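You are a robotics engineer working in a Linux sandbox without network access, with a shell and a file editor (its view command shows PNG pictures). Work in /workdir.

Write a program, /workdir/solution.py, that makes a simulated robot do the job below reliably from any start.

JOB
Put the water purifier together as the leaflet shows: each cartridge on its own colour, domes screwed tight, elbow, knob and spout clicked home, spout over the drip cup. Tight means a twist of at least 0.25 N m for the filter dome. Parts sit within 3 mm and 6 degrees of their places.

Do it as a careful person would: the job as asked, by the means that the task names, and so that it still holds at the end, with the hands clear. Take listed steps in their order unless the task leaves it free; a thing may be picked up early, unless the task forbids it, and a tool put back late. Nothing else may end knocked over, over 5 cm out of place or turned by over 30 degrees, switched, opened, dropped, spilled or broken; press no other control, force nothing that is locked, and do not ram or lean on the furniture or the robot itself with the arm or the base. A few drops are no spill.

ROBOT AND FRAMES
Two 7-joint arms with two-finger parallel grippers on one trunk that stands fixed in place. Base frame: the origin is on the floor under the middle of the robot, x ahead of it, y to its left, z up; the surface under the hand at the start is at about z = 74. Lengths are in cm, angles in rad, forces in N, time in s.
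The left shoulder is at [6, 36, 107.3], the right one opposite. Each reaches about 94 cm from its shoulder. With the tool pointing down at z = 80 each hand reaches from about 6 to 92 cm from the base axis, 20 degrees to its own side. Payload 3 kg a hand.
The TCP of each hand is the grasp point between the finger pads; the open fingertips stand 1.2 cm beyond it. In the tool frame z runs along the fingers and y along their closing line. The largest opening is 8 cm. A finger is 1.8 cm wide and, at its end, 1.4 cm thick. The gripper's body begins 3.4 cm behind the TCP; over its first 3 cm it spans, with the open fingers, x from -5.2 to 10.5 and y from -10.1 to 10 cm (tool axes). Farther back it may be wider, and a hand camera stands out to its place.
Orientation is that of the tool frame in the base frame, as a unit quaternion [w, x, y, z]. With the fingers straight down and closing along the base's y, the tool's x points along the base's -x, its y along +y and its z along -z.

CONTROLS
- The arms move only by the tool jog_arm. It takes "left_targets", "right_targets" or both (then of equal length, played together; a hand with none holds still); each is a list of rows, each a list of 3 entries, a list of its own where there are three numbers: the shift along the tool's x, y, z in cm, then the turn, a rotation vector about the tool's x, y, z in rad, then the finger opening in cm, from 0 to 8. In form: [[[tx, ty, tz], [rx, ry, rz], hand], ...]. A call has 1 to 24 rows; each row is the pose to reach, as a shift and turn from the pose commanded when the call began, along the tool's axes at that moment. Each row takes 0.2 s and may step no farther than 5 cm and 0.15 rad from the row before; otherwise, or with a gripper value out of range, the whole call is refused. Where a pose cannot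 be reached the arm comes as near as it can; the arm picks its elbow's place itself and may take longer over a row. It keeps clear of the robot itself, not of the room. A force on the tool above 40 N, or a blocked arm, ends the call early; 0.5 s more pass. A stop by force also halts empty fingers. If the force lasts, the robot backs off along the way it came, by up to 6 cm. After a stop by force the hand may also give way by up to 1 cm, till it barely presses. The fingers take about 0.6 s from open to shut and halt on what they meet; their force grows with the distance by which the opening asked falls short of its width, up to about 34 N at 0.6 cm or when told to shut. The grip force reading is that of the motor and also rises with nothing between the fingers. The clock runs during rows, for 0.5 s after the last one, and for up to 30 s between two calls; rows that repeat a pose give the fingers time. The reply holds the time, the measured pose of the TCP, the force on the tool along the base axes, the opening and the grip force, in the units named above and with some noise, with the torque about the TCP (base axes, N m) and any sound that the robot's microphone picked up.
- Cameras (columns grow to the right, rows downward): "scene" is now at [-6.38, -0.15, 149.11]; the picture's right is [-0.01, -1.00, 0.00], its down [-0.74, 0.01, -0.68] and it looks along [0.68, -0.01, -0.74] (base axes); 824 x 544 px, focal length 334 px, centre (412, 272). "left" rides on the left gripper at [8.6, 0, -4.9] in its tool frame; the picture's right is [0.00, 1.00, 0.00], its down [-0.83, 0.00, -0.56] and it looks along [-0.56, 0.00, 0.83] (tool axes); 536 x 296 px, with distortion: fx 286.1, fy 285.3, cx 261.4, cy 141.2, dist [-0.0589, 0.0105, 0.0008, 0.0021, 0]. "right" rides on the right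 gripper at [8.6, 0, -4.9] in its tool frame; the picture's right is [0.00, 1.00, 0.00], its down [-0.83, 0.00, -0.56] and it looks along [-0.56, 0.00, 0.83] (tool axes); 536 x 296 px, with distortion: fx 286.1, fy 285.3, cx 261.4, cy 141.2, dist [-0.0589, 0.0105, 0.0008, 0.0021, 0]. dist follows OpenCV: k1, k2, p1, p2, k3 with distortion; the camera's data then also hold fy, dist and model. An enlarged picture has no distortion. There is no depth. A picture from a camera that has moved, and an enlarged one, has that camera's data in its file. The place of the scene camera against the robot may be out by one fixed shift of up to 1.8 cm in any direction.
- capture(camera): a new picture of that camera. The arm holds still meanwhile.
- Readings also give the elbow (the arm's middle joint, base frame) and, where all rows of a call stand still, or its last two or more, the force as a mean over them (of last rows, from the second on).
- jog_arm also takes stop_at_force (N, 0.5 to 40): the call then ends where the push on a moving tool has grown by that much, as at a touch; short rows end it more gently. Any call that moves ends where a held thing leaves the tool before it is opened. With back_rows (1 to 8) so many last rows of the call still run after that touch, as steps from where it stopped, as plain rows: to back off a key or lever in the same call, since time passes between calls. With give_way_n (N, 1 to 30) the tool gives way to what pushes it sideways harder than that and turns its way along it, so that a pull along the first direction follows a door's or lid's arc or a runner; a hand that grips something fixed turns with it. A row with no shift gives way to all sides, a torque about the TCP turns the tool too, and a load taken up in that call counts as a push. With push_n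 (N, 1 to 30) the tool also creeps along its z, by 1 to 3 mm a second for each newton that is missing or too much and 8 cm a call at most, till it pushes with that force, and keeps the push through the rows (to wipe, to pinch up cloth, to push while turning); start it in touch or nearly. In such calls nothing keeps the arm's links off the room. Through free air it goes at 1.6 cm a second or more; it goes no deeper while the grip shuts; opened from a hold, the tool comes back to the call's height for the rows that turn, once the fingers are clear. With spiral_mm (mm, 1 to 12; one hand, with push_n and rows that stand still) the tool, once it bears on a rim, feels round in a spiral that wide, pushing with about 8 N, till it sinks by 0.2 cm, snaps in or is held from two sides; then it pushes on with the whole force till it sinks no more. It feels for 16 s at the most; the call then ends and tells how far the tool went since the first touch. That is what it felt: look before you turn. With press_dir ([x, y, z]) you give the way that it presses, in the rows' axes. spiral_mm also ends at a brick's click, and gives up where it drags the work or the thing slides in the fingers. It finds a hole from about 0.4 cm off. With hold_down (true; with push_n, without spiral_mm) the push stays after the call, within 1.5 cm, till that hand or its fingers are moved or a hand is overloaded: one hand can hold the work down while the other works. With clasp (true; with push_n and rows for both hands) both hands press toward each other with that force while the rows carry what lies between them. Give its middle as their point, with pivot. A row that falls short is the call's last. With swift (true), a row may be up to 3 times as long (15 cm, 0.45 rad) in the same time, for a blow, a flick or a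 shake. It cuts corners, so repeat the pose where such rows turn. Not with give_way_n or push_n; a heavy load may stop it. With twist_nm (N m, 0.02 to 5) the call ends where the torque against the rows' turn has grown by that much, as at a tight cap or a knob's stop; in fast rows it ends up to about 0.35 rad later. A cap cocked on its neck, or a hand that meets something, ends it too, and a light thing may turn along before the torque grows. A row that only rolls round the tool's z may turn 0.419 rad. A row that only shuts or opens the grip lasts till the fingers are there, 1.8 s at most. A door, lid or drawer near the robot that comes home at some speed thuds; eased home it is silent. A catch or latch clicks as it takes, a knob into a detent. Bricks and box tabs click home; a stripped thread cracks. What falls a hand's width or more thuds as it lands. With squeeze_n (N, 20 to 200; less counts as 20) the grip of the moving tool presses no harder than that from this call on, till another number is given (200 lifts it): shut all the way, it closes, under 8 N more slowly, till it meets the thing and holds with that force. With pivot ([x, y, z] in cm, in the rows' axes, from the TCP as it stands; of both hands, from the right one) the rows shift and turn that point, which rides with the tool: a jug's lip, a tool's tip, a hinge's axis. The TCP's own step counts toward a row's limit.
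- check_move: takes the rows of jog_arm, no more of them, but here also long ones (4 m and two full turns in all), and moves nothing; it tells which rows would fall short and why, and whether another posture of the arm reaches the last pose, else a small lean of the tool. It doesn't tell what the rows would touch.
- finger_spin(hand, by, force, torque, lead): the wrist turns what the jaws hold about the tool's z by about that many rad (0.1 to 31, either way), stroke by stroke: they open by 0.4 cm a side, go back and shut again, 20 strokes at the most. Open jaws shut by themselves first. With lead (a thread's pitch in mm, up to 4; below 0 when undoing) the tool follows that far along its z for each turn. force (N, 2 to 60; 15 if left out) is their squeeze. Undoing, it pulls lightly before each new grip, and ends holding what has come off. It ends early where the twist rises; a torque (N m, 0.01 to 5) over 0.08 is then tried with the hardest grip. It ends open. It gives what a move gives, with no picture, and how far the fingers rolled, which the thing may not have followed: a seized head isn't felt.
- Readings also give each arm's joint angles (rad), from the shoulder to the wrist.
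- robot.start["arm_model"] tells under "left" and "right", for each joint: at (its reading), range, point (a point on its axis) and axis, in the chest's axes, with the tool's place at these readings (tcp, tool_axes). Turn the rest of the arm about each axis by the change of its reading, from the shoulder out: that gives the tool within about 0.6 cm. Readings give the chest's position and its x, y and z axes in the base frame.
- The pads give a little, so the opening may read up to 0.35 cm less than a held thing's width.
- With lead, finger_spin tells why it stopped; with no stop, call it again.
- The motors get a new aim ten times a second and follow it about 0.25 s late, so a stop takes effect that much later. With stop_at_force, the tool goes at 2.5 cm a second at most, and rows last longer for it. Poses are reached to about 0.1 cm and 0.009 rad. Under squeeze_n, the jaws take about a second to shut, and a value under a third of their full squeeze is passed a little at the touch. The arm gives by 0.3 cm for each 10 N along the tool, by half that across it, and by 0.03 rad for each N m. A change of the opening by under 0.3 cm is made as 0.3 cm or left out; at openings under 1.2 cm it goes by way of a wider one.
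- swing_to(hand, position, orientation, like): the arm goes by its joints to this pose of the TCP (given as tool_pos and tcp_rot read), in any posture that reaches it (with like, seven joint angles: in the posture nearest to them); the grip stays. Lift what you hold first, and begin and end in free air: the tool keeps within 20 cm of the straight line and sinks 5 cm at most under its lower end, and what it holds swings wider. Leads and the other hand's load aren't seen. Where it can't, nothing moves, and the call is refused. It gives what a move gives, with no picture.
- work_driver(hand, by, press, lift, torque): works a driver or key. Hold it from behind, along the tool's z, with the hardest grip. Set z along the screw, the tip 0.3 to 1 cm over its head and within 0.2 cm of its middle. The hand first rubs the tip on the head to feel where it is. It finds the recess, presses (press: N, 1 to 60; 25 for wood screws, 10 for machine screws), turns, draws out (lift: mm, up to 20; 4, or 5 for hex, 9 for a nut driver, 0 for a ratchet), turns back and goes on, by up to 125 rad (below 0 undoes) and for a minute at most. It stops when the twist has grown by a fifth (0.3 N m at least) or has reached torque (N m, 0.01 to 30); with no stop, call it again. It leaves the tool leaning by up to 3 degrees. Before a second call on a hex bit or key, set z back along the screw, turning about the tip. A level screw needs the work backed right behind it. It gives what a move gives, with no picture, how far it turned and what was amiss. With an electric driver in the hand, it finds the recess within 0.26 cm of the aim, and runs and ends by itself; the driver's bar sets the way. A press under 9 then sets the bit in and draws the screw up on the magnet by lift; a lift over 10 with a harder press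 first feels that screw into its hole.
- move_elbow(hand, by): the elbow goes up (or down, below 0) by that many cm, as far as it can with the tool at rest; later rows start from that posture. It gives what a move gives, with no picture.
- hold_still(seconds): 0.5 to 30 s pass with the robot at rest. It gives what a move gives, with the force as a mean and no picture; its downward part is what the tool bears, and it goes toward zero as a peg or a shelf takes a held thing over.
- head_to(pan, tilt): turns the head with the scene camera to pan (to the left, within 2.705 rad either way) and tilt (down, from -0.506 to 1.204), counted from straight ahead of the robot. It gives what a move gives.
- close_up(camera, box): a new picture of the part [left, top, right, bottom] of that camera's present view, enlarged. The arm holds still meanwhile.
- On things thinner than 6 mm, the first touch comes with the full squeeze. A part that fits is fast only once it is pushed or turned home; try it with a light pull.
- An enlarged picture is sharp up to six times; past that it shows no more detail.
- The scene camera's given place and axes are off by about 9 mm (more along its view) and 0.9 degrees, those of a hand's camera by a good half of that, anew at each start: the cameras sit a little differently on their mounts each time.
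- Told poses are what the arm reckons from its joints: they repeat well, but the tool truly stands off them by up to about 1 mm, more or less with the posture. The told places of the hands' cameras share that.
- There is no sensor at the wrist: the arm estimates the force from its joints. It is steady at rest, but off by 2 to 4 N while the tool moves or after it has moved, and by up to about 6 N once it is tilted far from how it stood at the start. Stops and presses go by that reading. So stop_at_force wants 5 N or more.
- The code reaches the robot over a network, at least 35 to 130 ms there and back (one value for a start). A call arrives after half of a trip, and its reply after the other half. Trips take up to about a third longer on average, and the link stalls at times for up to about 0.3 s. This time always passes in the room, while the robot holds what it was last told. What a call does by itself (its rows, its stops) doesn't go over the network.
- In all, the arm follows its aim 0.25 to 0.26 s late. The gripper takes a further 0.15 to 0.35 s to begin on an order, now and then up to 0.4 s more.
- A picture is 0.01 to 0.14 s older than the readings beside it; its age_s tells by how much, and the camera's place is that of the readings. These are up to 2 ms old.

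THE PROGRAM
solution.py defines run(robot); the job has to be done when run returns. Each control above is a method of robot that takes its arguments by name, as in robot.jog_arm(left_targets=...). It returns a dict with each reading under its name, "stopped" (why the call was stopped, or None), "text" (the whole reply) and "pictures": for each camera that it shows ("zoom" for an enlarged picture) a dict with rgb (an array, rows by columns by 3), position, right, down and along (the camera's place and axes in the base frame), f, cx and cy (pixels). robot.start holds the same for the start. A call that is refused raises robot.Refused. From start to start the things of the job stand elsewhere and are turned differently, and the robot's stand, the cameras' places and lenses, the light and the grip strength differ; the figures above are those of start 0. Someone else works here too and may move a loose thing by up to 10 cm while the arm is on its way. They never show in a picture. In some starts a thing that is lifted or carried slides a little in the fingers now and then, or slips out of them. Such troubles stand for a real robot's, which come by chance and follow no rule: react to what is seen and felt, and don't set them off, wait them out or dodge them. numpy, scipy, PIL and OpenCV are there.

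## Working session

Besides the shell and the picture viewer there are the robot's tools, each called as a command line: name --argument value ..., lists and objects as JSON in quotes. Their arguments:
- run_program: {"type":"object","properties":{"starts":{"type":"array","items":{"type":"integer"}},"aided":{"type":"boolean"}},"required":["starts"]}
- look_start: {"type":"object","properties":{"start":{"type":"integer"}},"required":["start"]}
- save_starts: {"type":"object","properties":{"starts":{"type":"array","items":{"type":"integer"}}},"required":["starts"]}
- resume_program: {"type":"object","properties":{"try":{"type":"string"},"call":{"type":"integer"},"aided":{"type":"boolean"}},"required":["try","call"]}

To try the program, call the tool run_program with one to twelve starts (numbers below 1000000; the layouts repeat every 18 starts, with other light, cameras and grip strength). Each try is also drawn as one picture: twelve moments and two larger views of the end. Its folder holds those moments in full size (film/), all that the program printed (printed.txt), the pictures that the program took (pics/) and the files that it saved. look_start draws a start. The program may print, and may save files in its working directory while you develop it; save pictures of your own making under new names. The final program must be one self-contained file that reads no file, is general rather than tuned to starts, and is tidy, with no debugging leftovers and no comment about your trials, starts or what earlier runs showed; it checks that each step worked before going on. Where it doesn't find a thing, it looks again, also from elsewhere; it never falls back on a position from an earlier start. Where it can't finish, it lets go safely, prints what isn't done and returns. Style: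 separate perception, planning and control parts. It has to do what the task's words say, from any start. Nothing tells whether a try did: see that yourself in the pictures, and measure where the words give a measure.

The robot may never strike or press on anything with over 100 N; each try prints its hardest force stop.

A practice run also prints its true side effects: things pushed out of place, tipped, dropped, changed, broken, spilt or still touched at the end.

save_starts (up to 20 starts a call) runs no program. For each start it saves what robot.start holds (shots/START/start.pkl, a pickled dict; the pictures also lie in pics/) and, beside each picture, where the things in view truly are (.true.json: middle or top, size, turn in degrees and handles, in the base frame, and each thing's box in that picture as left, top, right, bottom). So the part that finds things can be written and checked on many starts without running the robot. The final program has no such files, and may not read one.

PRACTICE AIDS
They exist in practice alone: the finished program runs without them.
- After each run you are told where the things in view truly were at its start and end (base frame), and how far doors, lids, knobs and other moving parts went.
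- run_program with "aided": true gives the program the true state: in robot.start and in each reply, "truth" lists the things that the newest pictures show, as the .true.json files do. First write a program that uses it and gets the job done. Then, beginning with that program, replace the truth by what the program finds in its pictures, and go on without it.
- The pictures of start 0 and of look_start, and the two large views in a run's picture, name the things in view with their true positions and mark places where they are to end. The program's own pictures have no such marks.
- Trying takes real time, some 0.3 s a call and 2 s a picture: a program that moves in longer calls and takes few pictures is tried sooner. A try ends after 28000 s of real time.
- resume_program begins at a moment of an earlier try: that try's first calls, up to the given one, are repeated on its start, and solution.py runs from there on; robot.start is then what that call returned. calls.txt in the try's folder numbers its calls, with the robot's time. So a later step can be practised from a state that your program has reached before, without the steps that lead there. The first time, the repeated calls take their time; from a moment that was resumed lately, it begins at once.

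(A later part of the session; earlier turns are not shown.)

```bash
cd /workdir && cat src/i_rig.py
```

```text
# ======================================================================================
# Control: the robot's moves, grips and pictures
# ======================================================================================

CAREFUL, CREEPING = 1.3, 0.1      # lengths of a row in cm
TOUCH = 8.0                       # N at which a guarded move ends
GIVE = 0.05                       # cm by which the arm may give for each N
PICTURE_SIZES = {"scene": np.array([824, 544]), "left": np.array([536, 296]), "right": np.array([536, 296])}


class Rig:
    """The robot, with what it last reported."""

    def __init__(self, robot):
        self.robot, self.readings = robot, robot.start
        chest = pose(self.readings["chest position"], np.transpose(self.readings["chest axes"]))
        self.arms = {hand: Arm(self.readings["arm_model"][hand], chest, inward) for hand, inward in zip(HANDS, (-EY, EY))}
        self.cameras = {"scene": Camera(1.2, 0.02), "left": Camera(), "right": Camera()}
        self.openings, self.loads = dict.fromkeys(HANDS, 8.0), dict.fromkeys(HANDS)
        self.aims = {hand: self.tool(hand) for hand in HANDS}      # the poses commanded, as far as they are known
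        self.busy_hand, self.heard = None, ""

    # ---- Readings ----

    def posture(self, hand):
        return np.array(self.readings[f"{hand}_joint angles"], float)

    def tool(self, hand):
        return pose(self.readings[f"{hand}_tool_pos"],
                    Rotation.from_quat(np.roll(self.readings[f"{hand}_tcp_rot"], -1)).as_matrix())

    def width(self, hand):
        return self.readings[f"{hand}_width"]

    def twist(self, hand):
        """The torque with which a right-hand thread under the tool resists being tightened."""
        return self.readings[f"{hand}_moment"][2]

    def roll_from(self, hand, tool):
        return turn_vector((inverse(tool) @ self.tool(hand))[:3, :3])[2]

    def holds(self, hand, grip):
        """Whether the fingers stand as far apart as they do on the part."""
        return max(grip.width - 0.75, 0.15) < self.width(hand) < grip.width + 0.5

    # ---- Moves ----

    def call(self, name, **arguments):
        """Calls a control; tells whether it ran to its end."""
        try:
            self.readings = getattr(self.robot, name)(**arguments)
        except self.robot.Refused as refusal:
            raise Setback(f"{name} was refused: {refusal}") from None
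        self.heard += self.readings["text"]
        if "hand" in arguments:
            self.aims[arguments["hand"]] = self.tool(arguments["hand"])
        log_call(name, arguments, self.readings)  # DEV
        return not self.readings["stopped"]

    def jog(self, hand, tools, **options):
        """Leads the tool through the poses, a row each; tells whether it got to the last."""
        for start in range(0, len(tools), 22):
            some = tools[start:start + 22]
            rows = [[step[:3, 3].round(5).tolist(), turn_vector(step[:3, :3]).round(5).tolist(), float(self.openings[hand])]
                    for step in inverse(self.aims[hand]) @ some]
            arrived = self.call("jog_arm", **{f"{hand}_targets": rows}, **options)
            near, pressing = self.miss(hand, some[-1]) < 0.2, "stop_at_force" in options
            self.aims[hand] = blend(some[-1], self.tool(hand), [0.4 * near if arrived and (near or pressing) else 1])[0]
            if not arrived:
                return False
        return True

    def lead(self, hand, way, stride, **options):
        """Leads the tool on straight lines through the poses of a way; tells whether nothing stopped it."""
        return self.jog(hand, paced(np.array([self.aims[hand], *way]), stride, min(0.125, 0.04 + stride / 25)), **options)

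    def miss(self, hand, tool):
        errors = pose_errors(tool, self.tool(hand))
        return max(100 * norm(errors[:3]), 10 * norm(errors[3:]))

    def move(self, hand, way, stride):
        """Leads the tool along a way on which it should meet nothing."""
        if not self.lead(hand, way, stride) or self.miss(hand, way[-1]) > 0.8:
            raise Setback(f"the {hand} hand did not get where it should ({self.readings['stopped']})")
        self.check_load(hand)

    def trim(self, hand, tool):
        """Brings the tool exactly to a pose nearby."""
        for near in (0.06, 0.1):
            if self.miss(hand, tool) > near:
                self.move(hand, [tool], 0.6)

    def height_over(self, hand, tool):
        return self.tool(hand)[2, 3] - tool[2, 3]

    def feel(self, hand, tool, force=TOUCH, stride=0.2):
        """Lowers the tool to a pose unless it meets so much force; returns how high above that pose it ends."""
        self.lead(hand, [tool], stride, stop_at_force=force)
        return self.height_over(hand, tool)

    def press(self, hand, tool, force):
        """Pushes down toward a pose with that force, and eases off again."""
        self.feel(hand, raised(tool, -force * GIVE), force, CREEPING)
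        slack = self.height_over(hand, self.aims[hand])
        if slack > 0.1:
            self.lead(hand, [raised(self.aims[hand], slack)], 0.4)

    def rub(self, hand, tool, force, **options):
        """Leads the tool to a pose while it bears down with that force."""
        self.lead(hand, [tool], 0.4, push_n=force, press_dir=(-self.aims[hand][2, :3]).tolist(), **options)

    def roll(self, hand, angle, lead=0.0, **options):
        """Rolls the tool about its z, going along it by the lead for each radian; tells whether nothing stopped it."""
        angles = np.linspace(0, angle, int(abs(angle) / (0.2 if lead else 0.38)) + 2)[1:]
        return self.jog(hand, self.aims[hand] @ pose(np.outer(lead * angles, EZ)) @ spin(angles), **options)

    def swing(self, hand, route):
        """Goes along the postures by the joints, in legs short enough to keep to them."""
        longest, last = 4 if self.loads[hand] else 9, 0
        leg = longest
        while last < len(route) - 1:
            ahead = min(last + leg, len(route) - 1)
            tool = self.arms[hand].tool(route[ahead])
            try:
                arrived = self.call("swing_to", hand=hand, position=tool[:3, 3].tolist(), like=route[ahead].tolist(),
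                                    orientation=np.roll(Rotation.from_matrix(tool[:3, :3]).as_quat(), 1).tolist())
            except Setback:
                if leg == 1:
                    raise
                leg //= 2
                continue
            if not arrived:
                raise Setback(f"a swing was stopped: {self.readings['stopped']}")
            self.check_load(hand)
            last, leg = ahead, longest

    def travel(self, planner, hand, goal, will_do=None):
        """Takes the hand through the air to a posture, or to another with the same pose of the tool that will do."""
        if hand != self.busy_hand:
            resting, self.busy_hand = self.busy_hand, hand
            if resting:
                self.fly(planner, resting, PARKED)
        self.fly(planner, hand, goal, will_do)

    def fly(self, planner, hand, goal, will_do=None):
        if np.abs(self.posture(hand) - goal).max() < 0.02:
            return
        tools = planner.glide(hand, planner.route(hand, goal))
        if tools is not None:
            if not self.jog(hand, tools):
                raise Setback(f"the {hand} hand was stopped on its way: {self.readings['stopped']}")
            self.check_load(hand)
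            there = self.miss(hand, tools[-1]) < 1.0
            if there and (will_do(self.posture(hand)) if will_do else np.abs(self.posture(hand) - goal).max() < 0.45):
                return
        self.swing(hand, planner.route(hand, goal))

    def park(self, planner):
        for hand in HANDS:
            self.fly(planner, hand, PARKED)
        self.busy_hand = None

    # ---- Fingers ----

    def set_fingers(self, hand, opening, **options):
        self.openings[hand] = opening
        self.jog(hand, np.array([self.aims[hand]] * 2), **options)

    def loosen_grip(self, hand):
        self.set_fingers(hand, self.loads[hand].grip.width + 1.3)

    def check_load(self, hand):
        load = self.loads[hand]
        if load and not self.openings[hand] and not self.holds(hand, load.grip):
            raise Setback(f"the {load.thing.kind.name} slipped out of the fingers")

    # ---- Pictures ----

    def body_in_view_of(self, camera):
        return [solid for hand in HANDS for solid in (finger_solids(self.tool(hand), self.width(hand)) if hand == camera
                                                      else self.arms[hand].body(self.posture(hand), self.width(hand)))]

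    def enlarged(self, camera, middle, size):
        """A picture of a part of the camera's view, kept inside its frame."""
        whole = PICTURE_SIZES[camera]
        size = whole * np.clip(np.max(size / whole), 1 / 6, 1)
        corner = np.clip(middle - size / 2, 0, whole - size)
        return self.robot.close_up(camera=camera, box=[int(edge) for edge in (*corner, *(corner + size))])["pictures"]["zoom"]

    def hand_view(self, hand, points=None, border=1.5):
        """What the hand's camera shows of the points and a border round them, or of everything."""
        middle, size = PICTURE_SIZES[hand] / 2, PICTURE_SIZES[hand]
        if points is not None:
            lens = self.robot.start["pictures"][hand]
            local = apply(inverse(self.tool(hand) @ CAMERA_MOUNT), points)
            scales = lens["f"] / np.maximum(local[:, 2:], 3.0)
            pixels = np.clip(local[:, :2] * scales + (lens["cx"], lens["cy"]), 0, size)
            low, high = (pixels - border * scales).min(0), (pixels + border * scales).max(0)
            middle, size = (low + high) / 2, high - low
        picture = self.enlarged(hand, middle, size)
        log_picture(picture, hand, self)  # DEV
        return View(picture, self.cameras[hand], self.body_in_view_of(hand))

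    def scene_view(self):
        return View(self.robot.capture(camera="scene")["pictures"]["scene"], self.cameras["scene"],
                    self.body_in_view_of("scene"))

    def mosaic(self, points):
        """The scene camera's view of the points, joined from enlarged pictures."""
        whole = self.robot.capture(camera="scene")["pictures"]["scene"]
        pixels = np.clip(View(whole, self.cameras["scene"]).project(points)[0], 0, PICTURE_SIZES["scene"])
        low, high, size = pixels.min(0), pixels.max(0), PICTURE_SIZES["scene"] / 4
        columns, rows = (np.linspace(low[i] + size[i] / 2, high[i] - size[i] / 2,
                                     max(int(np.ceil((high[i] - low[i] - 10) / (size[i] - 10))), 1)) for i in (0, 1))
        tiles = [self.enlarged("scene", np.array([column, row]), size) for row in rows for column in columns]
        picture = stitched(whole, tiles)
        log_picture(picture, "scene", self)  # DEV
        return View(picture, self.cameras["scene"], self.body_in_view_of("scene"))
```

```bash
cd /workdir && sed -n 398,440p runs/040_start127/log.txt | cut -c1-210; echo ======; sed -n 868,900p runs/040_start109/log.txt | cut -c1-210
```

```text
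 943 home True left -0.19
 947     jog_a r 2  [58.49, -23.65, 89.06] F [-0.9, -1.3, 1.8] w 2.77 M 0.13 
 950     jog_a r 6  [58.64, -23.23, 91.98] F [-0.7, -1.9, -0.4] w 2.77 M 0.02 
 951     jog_a r 1  [58.71, -23.28, 93.57] F [-0.1, -2.0, 0.3] w 2.77 M -0.18 
 953     jog_a r 2  [53.52, -18.69, 94.15] F [0.1, -1.4, 0.2] w 2.77 M 0.03 
 956     jog_a r 5  [58.75, -24.16, 95.77] F [-2.1, -0.5, 0.3] w 2.77 M -0.19 
 957 seat #157 purifier base 0.27 sh0.24 sn0.88 e0999079 [52.34, -32.52, 77.1] tilt 0 moved [0.04, -0.01, -0.0, -0.0, -0.0, 0.01]
 957 check #157 stopper 0.77 sh1.00 sn0.78 e9888999 [58.78, -23.57, 87.27] tilt 0 moved [0.04, 0.04, -0.14, 0.0, -0.16, 0.0]
 963     jog_a r 17  [36.59, -36.11, 158.27] F [-2.4, -2.1, -0.7] w 2.77 M 0.1 
 969     jog_a l 22  [30.28, -16.11, 98.58] F [1.3, -1.2, -0.1] w 1.26 M 0.15 
 971     jog_a l 2  [29.67, -20.85, 93.64] F [1.3, -0.7, -1.7] w 1.26 M 0.06 
 975     jog_a l 18  [23.42, -23.96, 93.63] F [1.6, -0.8, 1.0] w 1.26 M 0.17 
 976 inspect #159 stopper 0.77 sh1.00 sn0.87 e9879999 [23.35, -31.17, 75.37] tilt 0 
 978 PLAN stopper | stopper 2.9 left grip 2 lean 20 carry goal clock 528.5
 980     jog_a l 2  [23.3, -30.64, 93.72] F [1.1, -0.5, 0.0] w 1.26 M 0.05 
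 980 glance #161 stopper 0.37 sh0.38 sn0.87 e0898099 [23.3, -31.2, 75.4] tilt 1 moved [-0.05, -0.03, 0.04, -0.41, 0.18, 0.0]
 985     jog_a l 10  [23.31, -30.7, 81.75] F [1.2, -1.0, 2.8] w 2.77 M 0.24 
 986 glance #162 stopper 0.82 sh1.00 sn0.96 e8989899 [23.38, -31.14, 75.37] tilt 0 moved [0.03, 0.03, 0.0, 0.33, 0.53, 0.01]
 987     jog_a l 13 {'stop_at_force': 8.0} [23.35, -30.67, 81.67] F [1.9, -0.8, 2.9] w 2.77 M 0.22 
 987 SETBACK the fingers met something on their way to the stopper
 989     jog_a l 3  [23.31, -30.68, 83.22] F [0.7, -1.4, -1.2] w 2.77 M -0.03 
 989 SETBACK the left hand did not get where it should (None)
 990     jog_a l 3  [23.33, -30.7, 84.67] F [1.5, -1.3, -0.8] w 2.77 M -0.01 
 991     jog_a l 4  [23.31, -30.65, 93.59] F [0.8, -2.4, -0.1] w 2.77 M 0.09 
 997     jog_a l 22  [35.71, 30.69, 152.67] F [-0.1, -3.8, -2.2] w 2.77 M 0.37 
 998     jog_a l 2  [36.52, 35.97, 158.17] F [0.2, -4.6, -1.6] w 2.77 M 0.41 
1000     swing l   [36.11, 35.82, 158.19] F [0.9, -3.1, -1.1] w 2.77 M 0.28 
1001     swing l   [36.53, 35.95, 158.23] F [2.2, -3.3, -1.1] w 2.77 M 0.33 
1003     jog_a r 1  [36.63, -36.09, 158.23] F [-2.7, -2.7, 1.7] w 2.77 M 0.32 
1012 glance #163 purifier base 0.71 sh0.93 sn0.89 e8888899 [52.28, -32.47, 77.05] tilt 0 moved [-0.06, 0.04, -0.05, 0.02, -0.09, -0.12]
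1012 glance #163 board 0.69 sh0.76 sn0.99 e8999899 [30.6, -35.06, 74.85] tilt 0 moved [-0.01, -0.08, -0.01, -0.0, 0.11, -0.01]
1012 glance #163 block 0.61 sh1.00 sn0.69 e7595899 [59.63, -5.0, 75.09] tilt 0 moved [0.0, -0.0, -0.0, -0.01, -0.1, -0.03]
1012 glance #163 white cartridge 0.40 sh0.84 sn0.68 e8757982 [58.61, -23.6, 82.77] tilt 3 moved [-0.12, 0.01, -0.08, 0.85, 3.06, 0.0]
1012 glance #163 black cartridge 0.74 sh1.00 sn0.95 e8888998 [56.73, -33.4, 82.81] tilt 1 moved [-0.02, 0.01, -0.04, -0.44, -0.87, 0.0]
1012 glance #163 orange cartridge 0.72 sh1.00 sn0.95 e9999989 [54.71, -43.19, 82.79] tilt 1 moved [-0.06, 0.02, -0.06, -0.44, -0.77, -0.0]
1012 glance #163 filter dome 0.70 sh1.00 sn0.84 e8888989 [39.55, -56.55, 76.79] tilt 91 moved [0.0, -0.01, -0.01, -0.01, -0.0, -0.0]
1012 glance #163 filter dome 0.67 sh1.00 sn0.84 e7997889 [57.29, -60.08, 76.79] tilt 91 moved [0.0, -0.0, -0.0, -0.0, -0.01, 0.01]
1012 glance #163 filter dome 0.59 sh0.93 sn0.75 e8895889 [48.72, -68.26, 76.82] tilt 91 moved [0.01, -0.01, -0.01, -0.02, -0.03, 0.0]
1012 glance #163 sealing ring 0.56 sh0.66 sn1.00 e9909999 [58.69, -23.52, 76.97] tilt 2 moved [-0.05, 0.08, -0.09, -0.49, -1.83, -0.0]
1012 glance #163 sealing ring 0.58 sh0.65 sn1.00 e9909999 [54.69, -43.26, 76.99] tilt 2 moved [-0.08, -0.05, -0.07, -1.05, -1.66, -0.0]
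1012 glance #163 sealing ring 0.47 sh0.64 sn0.97 e9909994 [56.64, -33.49, 76.97] tilt 1 moved [-0.11, -0.08, -0.09, -0.48, -1.33, -0.0]
1012 glance #163 hose elbow 0.65 sh0.91 sn0.90 e9877889 [59.83, 3.06, 74.97] tilt 90 moved [-0.0, -0.0, -0.0, 0.82, -0.82, 0.07]
1012 glance #163 stopper 0.71 sh1.00 sn0.86 e9767899 [58.68, -23.58, 87.3] tilt 1 moved [-0.06, 0.03, -0.11, 0.14, 0.74, 2.83]
======
3384 in hand #274 knob 0.67 sh0.91 sn0.79 e9898989 [-0.23, -0.02, 0.54] tilt 154 moved [0.08, -0.02, -0.12, -0.07, -1.18, -0.03]
3393     jog_a l 22  [40.67, -29.98, 94.75] F [0.7, -1.6, -0.7] w 2.92 M -0.07 
3398     jog_a l 9  [48.0, -27.13, 94.7] F [0.8, -1.0, 0.0] w 2.92 M 0.02 
3399 glance #276 purifier base 0.49 sh0.59 sn0.93 e8778789 [52.39, -32.61, 77.1] tilt 0 moved [0.02, -0.07, 0.0, 0.03, -0.07, -0.79]
3405     jog_a l 11  [47.98, -27.12, 81.39] F [-0.8, -1.7, -1.5] w 2.92 M 0.07 
3406 in hand #277 knob 0.56 sh0.91 sn0.87 e9998869 [-0.16, 0.0, 0.52] tilt 154 moved [0.07, 0.02, -0.02, -0.04, 0.11, -0.02]
3407 seat #278 purifier base 0.42 sh0.39 sn0.71 e8778999 [52.49, -32.57, 77.1] tilt 0 moved [0.12, -0.03, -0.0, -0.0, -0.0, -0.07]
3408     jog_a l 1  [48.08, -27.1, 80.77] F [1.3, 0.1, -0.3] w 2.92 M 0.12 
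3419     jog_a l 11 {'stop_at_force': 8.0} [48.06, -27.15, 79.07] F [0.9, 1.1, 0.2] w 2.92 M -0.11 stopped in row 11 (left hand): the force on the tool changed by as much as was asked; the commanded pose now li
3419 left 0.36 [-0.   -0.02]
3442     jog_a l 17 {'stop_at_force': 26.0} [48.14, -27.14, 78.9] F [0.9, 1.4, 0.6] w 2.92 M 0.01 heard: snap stopped in row 16 (left hand): the force on the tool changed by as much as was asked; the commanded 
3442 home True left 0.19
3444     jog_a l 2  [48.04, -27.09, 78.89] F [0.3, 1.2, -0.4] w 4.51 M 0.05 
3447     jog_a l 6  [47.33, -26.98, 81.7] F [1.7, 0.8, -1.6] w 4.51 M -0.27 
3449     jog_a l 6  [47.47, -26.96, 94.57] F [0.6, 1.4, -1.6] w 4.51 M -0.23 
3451     jog_a l 4  [47.37, -27.14, 94.51] F [-1.8, -0.9, -0.4] w 4.51 M -0.02 
3454     jog_a l 5  [42.28, -36.67, 94.54] F [1.4, 0.3, -0.9] w 4.51 M -0.03 
3455 seat #281 purifier base 0.33 sh0.34 sn0.74 e8770099 [52.54, -32.63, 77.1] tilt 0 moved [0.04, -0.05, -0.0, 0.0, 0.0, -0.01]
3456 check #281 knob 0.41 sh1.00 sn0.58 e7888749 [48.18, -27.13, 78.57] tilt 1 moved [-0.01, 0.07, 0.4, -0.36, 0.95, 0.07]
3456 SETBACK the knob is not home
3457     jog_a l 1  [42.28, -36.66, 94.57] F [0.8, 1.1, -0.7] w 4.51 M -0.09 
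3457     jog_a l 1  [42.29, -36.67, 94.68] F [0.8, 0.8, -1.7] w 4.51 M -0.1 
3465     jog_a l 22  [37.33, 27.61, 150.39] F [-0.3, -2.1, -1.6] w 4.51 M 0.11 
3466     jog_a l 3  [36.53, 35.93, 158.25] F [1.5, -1.3, -1.9] w 4.51 M 0.05 
3467     jog_a r 1  [36.57, -36.03, 158.24] F [-1.7, 0.2, 4.0] w 7.4 M 0.35 
3475 glance #282 purifier base 0.56 sh0.76 sn0.81 e8866799 [52.44, -32.63, 77.06] tilt 0 moved [-0.09, -0.0, -0.04, 0.09, -0.06, -0.67]
3475 glance #282 board 0.72 sh0.84 sn0.95 e9999699 [30.72, -34.89, 74.94] tilt 0 moved [0.09, -0.04, 0.06, 0.15, 0.04, -0.28]
3475 glance #282 block 0.48 sh1.00 sn0.83 e4564599 [59.45, -4.72, 75.1] tilt 0 moved [0.01, -0.02, 0.02, -0.07, -0.24, -0.14]
3475 glance #282 white cartridge 0.13 sh0.00 sn0.00 e0000000 [58.86, -23.67, 82.85] tilt 0 moved [0.0, 0.0, 0.0, 0.0, 0.0, 0.0]
3475 glance #282 black cartridge 0.13 sh0.00 sn0.00 e0000000 [56.95, -33.48, 82.85] tilt 0 moved [0.0, 0.0, 0.0, 0.0, 0.0, 0.0]
3475 glance #282 orange cartridge 0.13 sh0.00 sn0.00 e0000000 [55.05, -43.3, 82.85] tilt 0 moved [0.0, 0.0, 0.0, 0.0, 0.0, 0.0]
3475 glance #282 sealing ring 0.10 sh0.44 sn0.85 e6200709 [58.8, -23.7, 77.01] tilt 2 moved [-0.06, -0.03, -0.05, 1.17, -1.37, 0.07]
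3475 glance #282 sealing ring 0.08 sh0.46 sn0.85 e5000707 [56.98, -33.48, 77.08] tilt 2 moved [0.03, -0.0, 0.02, 2.35, -0.35, 0.01]
```

```bash
cd /workdir && sed -n 930,975p runs/040_start113/log.txt | cut -c1-210; echo ======; sed -n 1385,1450p runs/040_start109/log.txt | cut -c1-180
```

```text
3669 home True left -0.02
3672     jog_a r 2  [52.01, -26.91, 80.69] F [-0.9, -0.7, 0.1] w 2.98 M -0.06 
3673     jog_a r 3  [52.02, -26.99, 82.18] F [-2.0, -0.6, 1.0] w 2.98 M -0.25 
3676     jog_a r 5  [52.01, -26.95, 94.59] F [-1.3, -0.3, 1.0] w 2.98 M -0.14 
3678     jog_a r 1  [49.69, -26.58, 94.44] F [0.8, -0.9, 0.6] w 2.98 M -0.14 
3684     jog_a r 13  [52.28, -25.73, 94.42] F [-1.0, -0.1, 0.1] w 2.98 M -0.04 
3685 seat #319 purifier base 0.28 sh0.23 sn0.79 e6799977 [56.98, -22.41, 77.1] tilt 0 moved [-0.01, 0.03, 0.0, -0.0, -0.0, -0.02]
3686 check #319 drip grid 0.66 sh1.00 sn0.70 e8888897 [52.05, -26.9, 79.08] tilt 0 moved [0.03, -0.08, 0.0, -0.08, 0.34, -0.13]
3699     jog_a r 8  [59.65, 4.19, 94.71] F [-0.4, 0.4, 1.4] w 2.98 M -0.17 
3703     jog_a r 9  [63.72, 10.75, 94.45] F [-1.9, -0.9, 0.1] w 2.98 M -0.14 
3705 inspect #321 spout 0.76 sh0.99 sn0.85 e9898989 [64.38, 11.93, 75.37] tilt 98 
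3712 PLAN spout | spout 14.9 right grip 40 lean 1 carry ([36.1, 6.5, 76.1], None) clock 1514.0
3720     jog_a r 7  [59.23, 13.67, 94.53] F [-0.8, -1.0, -0.5] w 2.98 M -0.12 
3721 glance #323 spout 0.77 sh1.00 sn0.83 e9999989 [64.43, 11.93, 75.34] tilt 99 moved [0.05, 0.0, -0.04, 0.45, -0.67, -0.34]
3725     jog_a r 13  [59.08, 13.76, 78.5] F [-1.6, -0.8, 0.6] w 2.18 M 0.03 
3726 glance #324 spout 0.61 sh0.72 sn0.93 e9599989 [64.41, 11.93, 75.43] tilt 98 moved [0.02, -0.0, 0.05, 0.5, 0.32, -0.33]
3729     jog_a r 8 {'stop_at_force': 8.0} [59.11, 13.73, 75.47] F [-1.5, 0.1, 2.0] w 2.18 M -0.07 
3732     jog_a r 2 {'squeeze_n': 200} [59.12, 13.73, 75.45] F [-1.7, 0.1, 2.0] w 0.86 M -0.08 
3734     jog_a r 3  [59.1, 13.7, 76.96] F [-1.1, -0.6, -1.1] w 0.86 M -0.07 
3739     jog_a r 8  [59.04, 13.71, 94.7] F [0.5, -0.9, -0.8] w 0.86 M -0.17 
3740 in hand #325 spout 0.52 sh0.50 sn0.96 e9999999 [0.47, -5.52, -0.03] tilt 82 moved [-0.0, 0.04, -0.05, -0.68, -8.12, 0.48]
3741 SETBACK the spout cannot be put there as it is held
3743     jog_a r 2  [59.05, 13.7, 94.7] F [0.4, -0.9, -0.9] w 0.86 M -0.09 
3744     jog_a r 1  [59.06, 13.68, 95.18] F [-0.1, -0.9, -1.3] w 0.86 M -0.21 
3746     jog_a r 1  [59.06, 13.68, 95.16] F [-0.1, -1.0, -1.2] w 0.86 M -0.2 
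3748     jog_a r 1  [59.06, 13.68, 95.16] F [-0.1, -1.0, -1.3] w 0.86 M -0.2 
3749     jog_a r 1  [59.06, 13.68, 95.16] F [-0.1, -0.9, -1.2] w 0.86 M -0.2 
3751     jog_a r 1  [59.06, 13.68, 95.16] F [-0.1, -0.9, -1.3] w 0.86 M -0.2 
3752     jog_a r 1  [59.06, 13.68, 95.16] F [-0.1, -1.0, -1.2] w 0.86 M -0.2 
3759     jog_a r 15  [58.32, -44.95, 95.07] F [-2.4, -1.3, 0.3] w 0.86 M -0.1 
3765     jog_a r 14  [58.01, -44.73, 78.09] F [-1.2, -1.3, 0.0] w 0.86 M -0.12 
3765 in hand #327 spout 0.48 sh0.53 sn0.83 e9899989 [0.6, -5.51, 0.05] tilt 82 moved [0.13, 0.01, 0.07, -0.19, -1.0, -0.0]
3767     jog_a r 1  [58.12, -44.78, 77.64] F [-0.9, -0.5, -0.5] w 0.86 M -0.02 
3770     jog_a r 6 {'stop_at_force': 8.0} [58.11, -44.75, 76.51] F [-1.3, 0.2, -0.2] w 0.86 M -0.12 
3770 left -0.09 [-0.06  0.08]
3772     jog_a r 2  [58.1, -44.75, 76.52] F [-1.0, 0.1, -0.5] w 2.16 M -0.1 
3774     jog_a r 3  [58.14, -44.7, 77.99] F [-1.8, -0.3, -0.3] w 2.16 M -0.27 
3776     jog_a r 7  [58.18, -44.75, 94.58] F [0.2, -0.8, -0.8] w 2.16 M -0.24 
3777     jog_a l 1  [36.44, 35.97, 158.19] F [-1.6, 1.0, -0.5] w 5.21 M 0.01 
3782     jog_a r 17  [36.97, -35.89, 158.28] F [1.0, 1.1, 2.4] w 2.16 M -0.16 
3792 glance #328 purifier base 0.51 sh0.66 sn0.84 e7677889 [56.96, -22.4, 77.08] tilt 0 moved [-0.01, 0.01, -0.02, 0.04, -0.04, -0.02]
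3792 glance #328 board 0.61 sh1.00 sn0.93 e5786699 [38.18, -27.88, 74.84] tilt 0 moved [0.06, 0.01, -0.03, 0.16, -0.02, -0.03]
3792 glance #328 block 0.47 sh1.00 sn0.78 e5473499 [61.01, 3.58, 75.15] tilt 1 moved [0.09, -0.03, 0.08, -0.08, -0.6, -0.16]
3792 glance #328 white cartridge 0.13 sh0.00 sn0.00 e0000000 [60.67, -12.08, 82.85] tilt 0 moved [0.0, 0.0, 0.0, 0.0, 0.0, 0.0]
3792 glance #328 black cartridge 0.13 sh0.00 sn0.00 e0000000 [61.46, -22.05, 82.85] tilt 0 moved [0.0, 0.0, 0.0, 0.0, 0.0, 0.0]
3792 glance #328 orange cartridge 0.13 sh0.00 sn0.00 e0000000 [62.26, -32.02, 82.85] tilt 0 moved [0.0, 0.0, 0.0, 0.0, 0.0, 0.0]
======
4961 find #426 drip cup 0.44 sh1.00 sn0.86 e9394885 [31.56, -23.37, 77.75] tilt 120 
4961 find #426 drip cup 0.44 sh1.00 sn0.87 e9394885 [31.58, -23.34, 77.74] tilt 121 
4975     jog_a r 4  [37.53, -33.05, 94.48] F [1.7, 1.5, 2.1] w 2.97 M 0.32 
4980     jog_a r 13  [41.35, -17.47, 94.64] F [1.1, -0.7, 4.0] w 2.97 M 0.12 
4981 inspect #428 drip cup 0.19 sh1.00 sn0.45 e5241582 [33.23, -21.96, 77.42] tilt 96 
4983 find #428 drip cup 0.42 sh1.00 sn0.83 e9394875 [32.09, -21.06, 77.76] tilt 121 
4983 find #428 drip cup 0.41 sh1.00 sn0.81 e9394875 [32.28, -20.23, 77.75] tilt 120 
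4988     jog_a r 1  [42.03, -14.41, 94.56] F [1.0, 1.7, 2.3] w 2.97 M 0.31 
4993     jog_a r 13  [38.22, -30.0, 94.53] F [2.4, 1.8, 2.2] w 2.97 M 0.08 
4993 inspect #430 drip cup 0.16 sh1.00 sn0.44 e2352093 [33.28, -18.2, 77.81] tilt 114 
4996 find #430 drip cup 0.40 sh0.61 sn0.64 e7407797 [44.02, -34.37, 79.78] tilt 76 
4996 find #430 drip cup 0.39 sh0.61 sn0.55 e7507696 [43.98, -34.39, 79.76] tilt 75 
4996 find #430 drip cup 0.39 sh1.00 sn0.81 e9396665 [33.39, -15.26, 77.76] tilt 120 
5002     jog_a r 2  [39.27, -25.04, 94.59] F [1.5, -0.2, 3.4] w 2.97 M 0.36 
5006     jog_a r 9  [34.09, -15.67, 94.44] F [1.8, 1.1, 0.4] w 2.97 M 0.36 
5007 inspect #432 drip cup 0.19 sh1.00 sn0.42 e5325455 [32.85, -17.18, 77.39] tilt 93 
5014     jog_a r 7  [47.85, -36.41, 94.48] F [0.6, 0.6, 0.5] w 2.97 M 0.27 
5018     jog_a r 6  [47.5, -46.9, 94.61] F [0.3, 3.2, 1.1] w 2.97 M 0.1 
5019 inspect #434 drip grid 0.58 sh1.00 sn0.64 e8866696 [46.46, -35.91, 79.53] tilt 9 
5022 PLAN drip cup | drip grid 5.7 right grip 1 lean 5 carry ([47.3, -59.5, 74.0], None) clock 1963.5
5026     jog_a r 3  [46.25, -35.83, 94.63] F [1.5, 2.2, 2.6] w 2.97 M 0.32 
5027 glance #436 drip grid 0.77 sh1.00 sn0.95 e9999996 [46.54, -35.88, 79.46] tilt 8 moved [0.07, 0.04, -0.06, -0.08, 1.45, -0.19]
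5030     jog_a r 9  [46.3, -35.82, 84.02] F [2.6, 2.3, 4.1] w 2.97 M 0.1 
5031 glance #437 drip grid 0.76 sh1.00 sn0.91 e9999996 [46.5, -35.91, 79.41] tilt 8 moved [0.03, 0.01, -0.11, 0.05, 1.12, -0.06]
5034     jog_a r 8 {'stop_at_force': 8.0} [46.3, -35.84, 81.04] F [2.3, 0.7, 4.1] w 2.97 M 0.2 
5041     jog_a r 2 {'squeeze_n': 200} [46.31, -35.84, 81.07] F [2.8, 0.9, 4.9] w 1.06 M 0.25 
5046     jog_a r 3  [46.29, -35.86, 82.58] F [3.8, 1.0, 2.0] w 1.06 M 0.38 
5050     jog_a r 6  [46.29, -35.82, 96.13] F [0.8, 2.8, 0.5] w 1.06 M 0.18 
5051 in hand #438 drip grid 0.55 sh0.62 sn0.79 e9986897 [-0.32, -0.12, 1.57] tilt 168 moved [0.0, -0.12, 0.06, 0.02, 0.22, -0.29]
5056     jog_a r 6  [47.31, -59.29, 95.89] F [2.0, 2.0, 1.7] w 1.06 M 0.15 
5064     jog_a r 14  [47.21, -59.42, 78.2] F [1.8, 2.3, 2.2] w 1.06 M 0.24 
5065 in hand #440 drip grid 0.59 sh0.62 sn0.81 e9986999 [-0.29, -0.16, 1.55] tilt 168 moved [0.03, -0.03, -0.02, -0.21, -0.1, -0.17]
5067     jog_a r 1  [47.28, -59.32, 77.71] F [1.5, 2.8, 2.7] w 1.06 M 0.33 
5071     jog_a r 6 {'stop_at_force': 8.0} [47.33, -59.39, 76.63] F [1.5, 4.0, 5.5] w 1.06 M 0.33 
5071 left -0.02 [ 0.02 -0.02]
5073     jog_a r 2  [47.32, -59.41, 76.55] F [2.2, 4.2, 4.1] w 2.95 M 0.27 
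5074     jog_a r 3  [47.32, -59.44, 78.08] F [2.4, 3.1, 1.9] w 2.95 M 0.32 
5077     jog_a r 7  [47.32, -59.31, 94.6] F [0.8, 1.7, 0.6] w 2.95 M 0.11 
5077 SETBACK no drip cup can be seen
5079     jog_a r 1  [47.32, -59.31, 94.56] F [0.9, 1.8, 0.8] w 2.95 M 0.13 
5080     jog_a r 1  [47.31, -59.31, 94.56] F [0.7, 1.8, 0.9] w 2.95 M 0.13 
5081     jog_a l 1  [36.56, 35.95, 158.2] F [-0.2, 0.6, -0.2] w 5.21 M -0.01 
5086     jog_a r 18  [36.77, -35.87, 158.21] F [-0.8, 0.9, 1.8] w 2.95 M 0.22 
5095 glance #441 purifier base 0.53 sh0.72 sn0.83 e7867789 [52.42, -32.63, 77.09] tilt 0 moved [-0.01, 0.08, -0.01, 0.13, -0.06, -0.66]
5095 glance #441 board 0.76 sh0.89 sn0.92 e9999799 [30.71, -34.9, 74.95] tilt 0 moved [0.09, -0.05, 0.07, 0.14, 0.05, -0.28]
5095 glance #441 block 0.44 sh1.00 sn0.78 e4473699 [59.43, -4.74, 75.14] tilt 1 moved [0.05, 0.1, 0.06, -0.27, -0.43, -0.29]
5095 glance #441 white cartridge 0.13 sh0.00 sn0.00 e0000000 [58.74, -23.74, 82.85] tilt 0 moved [0.0, 0.0, 0.0, 0.0, 0.0, 0.0]
5095 glance #441 black cartridge 0.13 sh0.00 sn0.00 e0000000 [56.85, -33.56, 82.85] tilt 0 moved [0.0, 0.0, 0.0, 0.0, 0.0, 0.0]
5095 glance #441 orange cartridge 0.13 sh0.00 sn0.00 e0000009 [54.95, -43.38, 82.85] tilt 0 moved [0.0, 0.0, 0.0, 0.0, 0.0, 0.0]
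5095 glance #441 sealing ring 0.10 sh0.44 sn0.92 e7000709 [58.73, -23.7, 77.05] tilt 1 moved [-0.01, 0.04, -0.01, 0.94, -0.6, 0.0]
5095 glance #441 sealing ring 0.08 sh0.42 sn0.92 e8000507 [56.86, -33.64, 77.11] tilt 2 moved [0.01, -0.08, 0.05, -0.77, 1.52, -0.0]
5095 glance #441 sealing ring 0.10 sh0.42 sn0.92 e5004709 [54.97, -43.39, 77.09] tilt 1 moved [0.02, -0.01, 0.03, 0.59, -0.97, 0.0]
5095 glance #441 stopper 0.13 sh0.00 sn0.00 e0000000 [56.85, -33.56, 87.41] tilt 0 moved [0.0, 0.0, 0.0, 0.0, 0.0, 0.0]
5095 glance #441 stopper 0.13 sh0.00 sn0.00 e0000000 [58.74, -23.74, 87.41] tilt 0 moved [0.0, 0.0, 0.0, 0.0, 0.0, 0.0]
5095 glance #441 knob 0.36 sh1.00 sn0.81 e6466559 [48.18, -27.13, 78.2] tilt 1 moved [0.11, 0.13, 0.03, -3.3, 0.1, -0.02]
5096 glance #441 spout 0.66 sh0.97 sn0.81 e9887989 [71.51, -2.47, 75.29] tilt 99 moved [-0.03, -0.02, -0.05, -0.25, 0.49, 0.43]
5096 glance #441 filter dome 0.31 sh0.82 sn0.79 e5372593 [58.8, -23.7, 83.55] tilt 0 moved [0.05, 0.04, 0.05, 0.01, 0.29, -0.0]
5096 glance #441 filter dome 0.29 sh0.81 sn0.81 e4352686 [54.84, -43.38, 83.45] tilt 0 moved [-0.11, 0.01, -0.05, 0.09, 0.23, -0.0]
5096 glance #441 filter dome 0.37 sh0.82 sn0.83 e5465695 [56.83, -33.53, 83.49] tilt 0 moved [-0.02, 0.03, -0.01, -0.0, 0.33, 0.0]
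5096 glance #441 hose elbow 0.34 sh0.96 sn0.71 e6552297 [49.69, -19.41, 79.29] tilt 1 moved [0.11, 0.14, 0.04, -0.52, 0.65, -0.95]
5096 glance #441 drip grid 0.38 sh1.00 sn0.74 e4424599 [47.31, -59.51, 75.03] tilt 0 moved [-0.02, 0.03, -0.04, -0.16, -0.1, -0.54]
5096 glance #441 stopper 0.13 sh0.00 sn0.00 e0000000 [54.95, -43.38, 87.41] tilt 0 moved [0.0, 0.0, 0.0, 0.0, 0.0, 0.0]
5098 find #441 drip cup 0.75 sh1.00 sn0.65 e8797999 [44.32, -34.45, 80.02] tilt 102 
5121     jog_a r 17  [44.51, -33.03, 94.42] F [0.2, 2.8, 3.5] w 2.95 M -0.04 
5125     jog_a r 10  [48.62, -31.85, 95.8] F [1.2, 0.2, 1.7] w 2.95 M 0.16 
5126 inspect #443 drip cup 0.51 sh1.00 sn0.64 e7788792 [46.6, -35.56, 77.76] tilt 3 
```

```bash
cd /workdir && grep -n "knob" runs/040_start109/log.txt | cut -c1-170 | sed -n '8,40p'; sed -n '915,945p' runs/040_start109/log.txt | cut -c1-260; head -5 runs/040_start127/calls.txt | cut -c1-300; grep -n "23.35, -30.67" runs/040_start127/*.txt | cut -c1-600; cat src/z_dev.py | sed -n 1,45p
```

```text
886:3456 check #281 knob 0.41 sh1.00 sn0.58 e7888749 [48.18, -27.13, 78.57] tilt 1 moved [-0.01, 0.07, 0.4, -0.36, 0.95, 0.07]
887:3456 SETBACK the knob is not home
904:3475 glance #282 knob 0.40 sh1.00 sn0.85 e7467569 [48.03, -27.06, 78.41] tilt 1 moved [-0.15, 0.07, -0.16, 0.06, -2.37, 0.13]
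915:3485 inspect #284 knob 0.43 sh1.00 sn0.42 e6679859 [48.46, -26.98, 78.06] tilt 12 
921:3502 inspect #286 knob 0.47 sh1.00 sn0.43 e8647869 [48.19, -27.17, 78.01] tilt 4 
922:3504 PLAN knob | knob 2.9 left grip 4 lean 23 carry goal clock 1367.5
924:3512 glance #288 knob 0.28 sh0.50 sn0.68 e0596069 [48.23, -27.2, 78.07] tilt 4 moved [0.05, -0.03, 0.06, -0.02, 1.34, 0.09]
926:3516 glance #289 knob 0.55 sh1.00 sn1.00 e9999959 [48.08, -27.1, 78.29] tilt 1 moved [-0.11, 0.07, 0.29, -4.46, -0.44, -0.16]
936:3541 check #292 knob 0.47 sh1.00 sn0.93 e8787859 [48.16, -27.15, 78.26] tilt 1 moved [-0.05, 0.02, 0.09, -5.16, -0.55, -4.24]
1105:4172 glance #352 knob 0.39 sh1.00 sn0.75 e6456669 [48.19, -27.15, 78.18] tilt 0 moved [0.02, 0.01, 0.0, -4.08, -0.31, -0.03]
1169:4422 glance #370 knob 0.35 sh1.00 sn0.79 e4456669 [48.1, -27.12, 78.29] tilt 4 moved [0.19, 0.09, 0.12, -0.54, -0.03, 0.09]
1233:4715 glance #388 knob 0.12 sh1.00 sn0.42 e1022559 [47.83, -27.25, 78.13] tilt 4 moved [-0.06, -0.01, -0.04, -1.99, -2.91, -0.25]
1237:4728 check #391 knob 0.41 sh1.00 sn0.50 e7899749 [48.29, -27.09, 78.23] tilt 4 moved [0.0, -0.05, 0.05, -0.52, 0.12, 0.01]
1439:5095 glance #441 knob 0.36 sh1.00 sn0.81 e6466559 [48.18, -27.13, 78.2] tilt 1 moved [0.11, 0.13, 0.03, -3.3, 0.1, -0.02]
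1589:5694 glance #493 knob 0.43 sh1.00 sn0.85 e7477669 [48.17, -27.1, 78.23] tilt 1 moved [0.12, 0.06, 0.06, -3.43, -0.5, -0.12]
3485 inspect #284 knob 0.43 sh1.00 sn0.42 e6679859 [48.46, -26.98, 78.06] tilt 12 
3489     jog_a r 17  [36.66, -36.08, 158.26] F [-2.0, 0.6, 3.3] w 7.4 M 0.08 
3495     jog_a l 22  [45.83, -21.81, 94.35] F [0.5, 1.0, -0.4] w 4.51 M -0.12 
3497     swing l   [45.52, -19.93, 95.46] F [0.3, -0.2, 0.4] w 4.51 M -0.04 
3498     swing l   [45.51, -21.77, 94.41] F [-0.2, 0.3, -0.1] w 4.51 M 0.0 
3501     jog_a l 13  [49.05, -26.66, 94.45] F [0.4, 0.0, 0.0] w 4.51 M -0.1 
3502 inspect #286 knob 0.47 sh1.00 sn0.43 e8647869 [48.19, -27.17, 78.01] tilt 4 
3504 PLAN knob | knob 2.9 left grip 4 lean 23 carry goal clock 1367.5
3508     jog_a l 11  [47.71, -26.85, 94.93] F [1.0, -1.0, -1.1] w 4.51 M 0.19 
3512 glance #288 knob 0.28 sh0.50 sn0.68 e0596069 [48.23, -27.2, 78.07] tilt 4 moved [0.05, -0.03, 0.06, -0.02, 1.34, 0.09]
3515     jog_a l 10  [47.68, -26.95, 83.07] F [0.4, 0.5, -1.2] w 4.51 M 0.06 
3516 glance #289 knob 0.55 sh1.00 sn1.00 e9999959 [48.08, -27.1, 78.29] tilt 1 moved [-0.11, 0.07, 0.29, -4.46, -0.44, -0.16]
3520     jog_a l 12 {'stop_at_force': 8.0} [48.13, -27.29, 78.72] F [0.0, -0.5, -0.8] w 4.51 M 0.13 
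3527     jog_a l 2 {'squeeze_n': 200} [48.15, -27.21, 78.72] F [-1.2, -0.1, -1.2] w 2.94 M 0.17 
3527 home True left -0.18
3531     jog_a l 2  [48.14, -27.23, 78.74] F [-1.3, -1.1, -1.5] w 4.54 M 0.13 
3533     jog_a l 6  [47.64, -26.9, 81.57] F [0.1, -0.3, -2.5] w 4.54 M -0.12 
3535     jog_a l 6  [47.69, -27.0, 94.87] F [1.8, 0.4, -1.3] w 4.54 M -0.16 
3537     jog_a l 2  [43.36, -24.35, 94.63] F [0.5, -0.1, -0.8] w 4.54 M -0.01 
3540     jog_a l 9  [48.15, -21.3, 94.42] F [-2.8, -0.8, 0.4] w 4.54 M 0.08 
3541 seat #292 purifier base 0.31 sh0.24 sn0.69 e4499999 [52.55, -32.64, 77.1] tilt 0 moved [0.01, -0.01, 0.0, 0.0, -0.0, -0.05]
3541 check #292 knob 0.47 sh1.00 sn0.93 e8787859 [48.16, -27.15, 78.26] tilt 1 moved [-0.05, 0.02, 0.09, -5.16, -0.55, -4.24]
3555     jog_a l 7  [60.72, 3.81, 94.58] F [1.3, -1.3, -1.7] w 4.54 M -0.1 
3560     jog_a l 13  [61.11, -9.13, 94.58] F [-0.7, 1.2, -2.7] w 4.54 M -0.01 
3561 inspect #294 hose elbow 0.60 sh1.00 sn0.84 e8898879 [59.96, 3.13, 74.96] tilt 90 
3568 PLAN hose elbow | hose elbow 17.0 left grip 78 lean 1 carry ([39.0, 0.5, 75.0], None) clock 1398.8
3577     jog_a l 9  [60.34, 3.88, 94.52] F [-0.3, -0.8, -0.9] w 4.54 M -0.01 
3577 glance #296 hose elbow 0.76 sh1.00 sn0.99 e9998989 [59.97, 3.15, 74.92] tilt 90 moved [0.0, 0.02, -0.04, -0.56, 0.3, -0.26]
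3582     jog_a l 13  [60.41, 3.92, 78.42] F [0.1, -1.4, -0.2] w 5.83 M 0.02 
3582 glance #297 hose elbow 0.58 sh1.00 sn0.93 e9999869 [59.92, 3.11, 74.97] tilt 89 moved [-0.04, -0.02, 0.01, 0.14, -0.24, -0.38]
3585     jog_a l 8 {'stop_at_force': 8.0} [60.37, 3.89, 75.35] F [-0.4, 0.2, -1.1] w 5.83 M -0.02 
1 0.1 s capture
2 6.2 s jog_arm
3 7.9 s swing_to
4 8.7 s swing_to
5 12.7 s jog_arm
runs/040_start127/log.txt:416: 987     jog_a l 13 {'stop_at_force': 8.0} [23.35, -30.67, 81.67] F [1.9, -0.8, 2.9] w 2.77 M 0.22 
# development logging (not part of the final program)
import pickle, time, os, json
DEVLOG = dict(t0=time.time(), pics=[], matches=[], truth=[], calls=0, quiet=False, file=None, n=0)
def say(*a):
    if DEVLOG['file'] is None: DEVLOG['file'] = open('log.txt' if os.path.basename(os.path.dirname(os.getcwd())) == 'runs' else '/tmp/devlog.txt', 'w')
    print('%4.0f' % (time.time() - DEVLOG['t0']), *a, file=DEVLOG['file'], flush=True)
def in_run(): return os.path.basename(os.path.dirname(os.getcwd())) == 'runs'
def log_call(name, a, r):
    h = a.get('hand') or ('left' if 'left_targets' in a else 'right')
    extra = ' '.join(l for l in r['text'].split('head pan, tilt')[-1].split('\n')[1:] if 'picture' not in l)[:260]
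    opts = {k: v for k, v in a.items() if 'targets' not in k and k not in ('hand', 'position', 'orientation', 'like')}
    say('   ', name[:5], h[0], len(a.get(h + '_targets', [])) or '', opts or '', r[h + '_tool_pos'], 'F', r[h + '_ft_force'], 'w', r[h + '_width'], 'M', r[h + '_moment'][2], extra)
    if r.get('truth'): DEVLOG['truth'] = r['truth']
def log_picture(p, cam, rig):
    if not in_run(): return
    DEVLOG['n'] += 1; os.makedirs('v', exist_ok=True)
    d = {k: v for k, v in p.items() if k != 'rgb'}
    d.update(jpg=cv2.imencode('.jpg', np.asarray(p['rgb']), [cv2.IMWRITE_JPEG_QUALITY, 96])[1], cam=cam, tool={h: rig.tool(h) for h in HANDS}, q={h: rig.posture(h) for h in HANDS}, width={h: rig.width(h) for h in HANDS},
             mount=rig.cameras[cam].mount_error, tone=rig.cameras[cam].table_tone, world=dump_world(DEVLOG['world']) if 'world' in DEVLOG else None)
    pickle.dump(d, open('v/%03d.pkl' % DEVLOG['n'], 'wb'))
def dump_world(W):
    return dict(things=[(t.kind.name, t.pose) for t in W.things], homes=[t.home and [s is t.home for s in DEVLOG['job'].tactics.steps].index(True) for t in W.things], table=W.table, bounds=W.table_bounds, walls=[tuple(s) for s in W.walls], clutter=[tuple(s) for s in W.clutter])
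def log_match(tag, kind, m, views, ref=None):
    c = apply(m.pose, kind.shape.centre); tilt = np.degrees(np.arccos(np.clip(m.pose[2, 2], -1, 1)))
    e = sum(evidence(kind.shape, m.pose[None], v, .1) for v in views); e = ''.join(str(min(9, int(10 * x))) for x in e[0, 0] / (e[1, 0] + 1e-9))
    s = '' if ref is None else 'moved %s' % np.round(offset_of(m.pose, ref, kind.shape.centre) * [1, 1, 1, 57, 57, 57], 2).tolist()
    say('%s #%d %s %.2f sh%.2f sn%.2f e%s %s tilt %.0f' % (tag, DEVLOG['n'], kind.name, m.score, m.share, snugness(kind.shape, m.pose, views), e, np.round(c, 2).tolist(), tilt), s)
    if not in_run() or (tag == 'find' and m.score < .28): return
    for i, v in enumerate(views[-2:]):
        uv = v.project(apply(m.pose, kind.shape.hull))[0]; c = (np.clip(uv.min(0), 0, [v.width, v.height]) + np.clip(uv.max(0), 0, [v.width, v.height])) / 2
        r = max(20, .65 * np.max(np.clip(uv.max(0), 0, [v.width, v.height]) - np.clip(uv.min(0), 0, [v.width, v.height]))); k = 150 / r
        im = cv2.warpAffine(v.rgb, np.array([[k, 0, 150 - k * c[0]], [0, k, 150 - k * c[1]]]), (300, 300))
        ed = kind.shape.outline(apply(inverse(m.pose), v.eye)); P = apply(m.pose, ed[:, :3]); uv, d = v.project(P)
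        for u, ok in zip(uv, v.shows(P)):
            if np.abs(u).max() < 9000: cv2.circle(im, tuple(np.round(((u - c) * k + 150) * 4).astype(int)), 3, (0, 255, 0) if ok else (255, 0, 255), -1, cv2.LINE_AA, 2)
        cv2.putText(im, '%s %d %.2f' % (tag, DEVLOG['n'] - len(views[-2:]) + 1 + i, m.score), (3, 292), 0, .55, (255, 255, 0), 1)
        DEVLOG['calls'] += 1; os.makedirs('m', exist_ok=True); cv2.imwrite('m/%04d_%s_%03d_%s.jpg' % (DEVLOG['calls'], tag.replace(' ', ''), DEVLOG['n'], kind.name.split()[-1]), im[..., ::-1])
def restore(rig, world, run):
    "skips the survey: world and camera calibration from an earlier run of the same start"
    import glob
    kinds = {k.name: k for k in KIT + [BASE, BOARD, BLOCK, LEAFLET]}; folder = glob.glob('/workdir/runs/%s*' % run)[0]
    d = pickle.load(open(folder + '/world.pkl', 'rb')); world.doubt = 0
    world.things = [Thing(kinds[k], T) for k, T in d['things']]; world.table = d['table']; world.table_bounds = d['bounds']
    world.walls = [Solid(*s) for s in d['walls']]; world.clutter = [Solid(*s) for s in d['clutter']]; world.paint = {0: 'white', 1: 'black', 2: 'orange'}
    for t, h in zip(world.things, d['homes']): t.home = h
```

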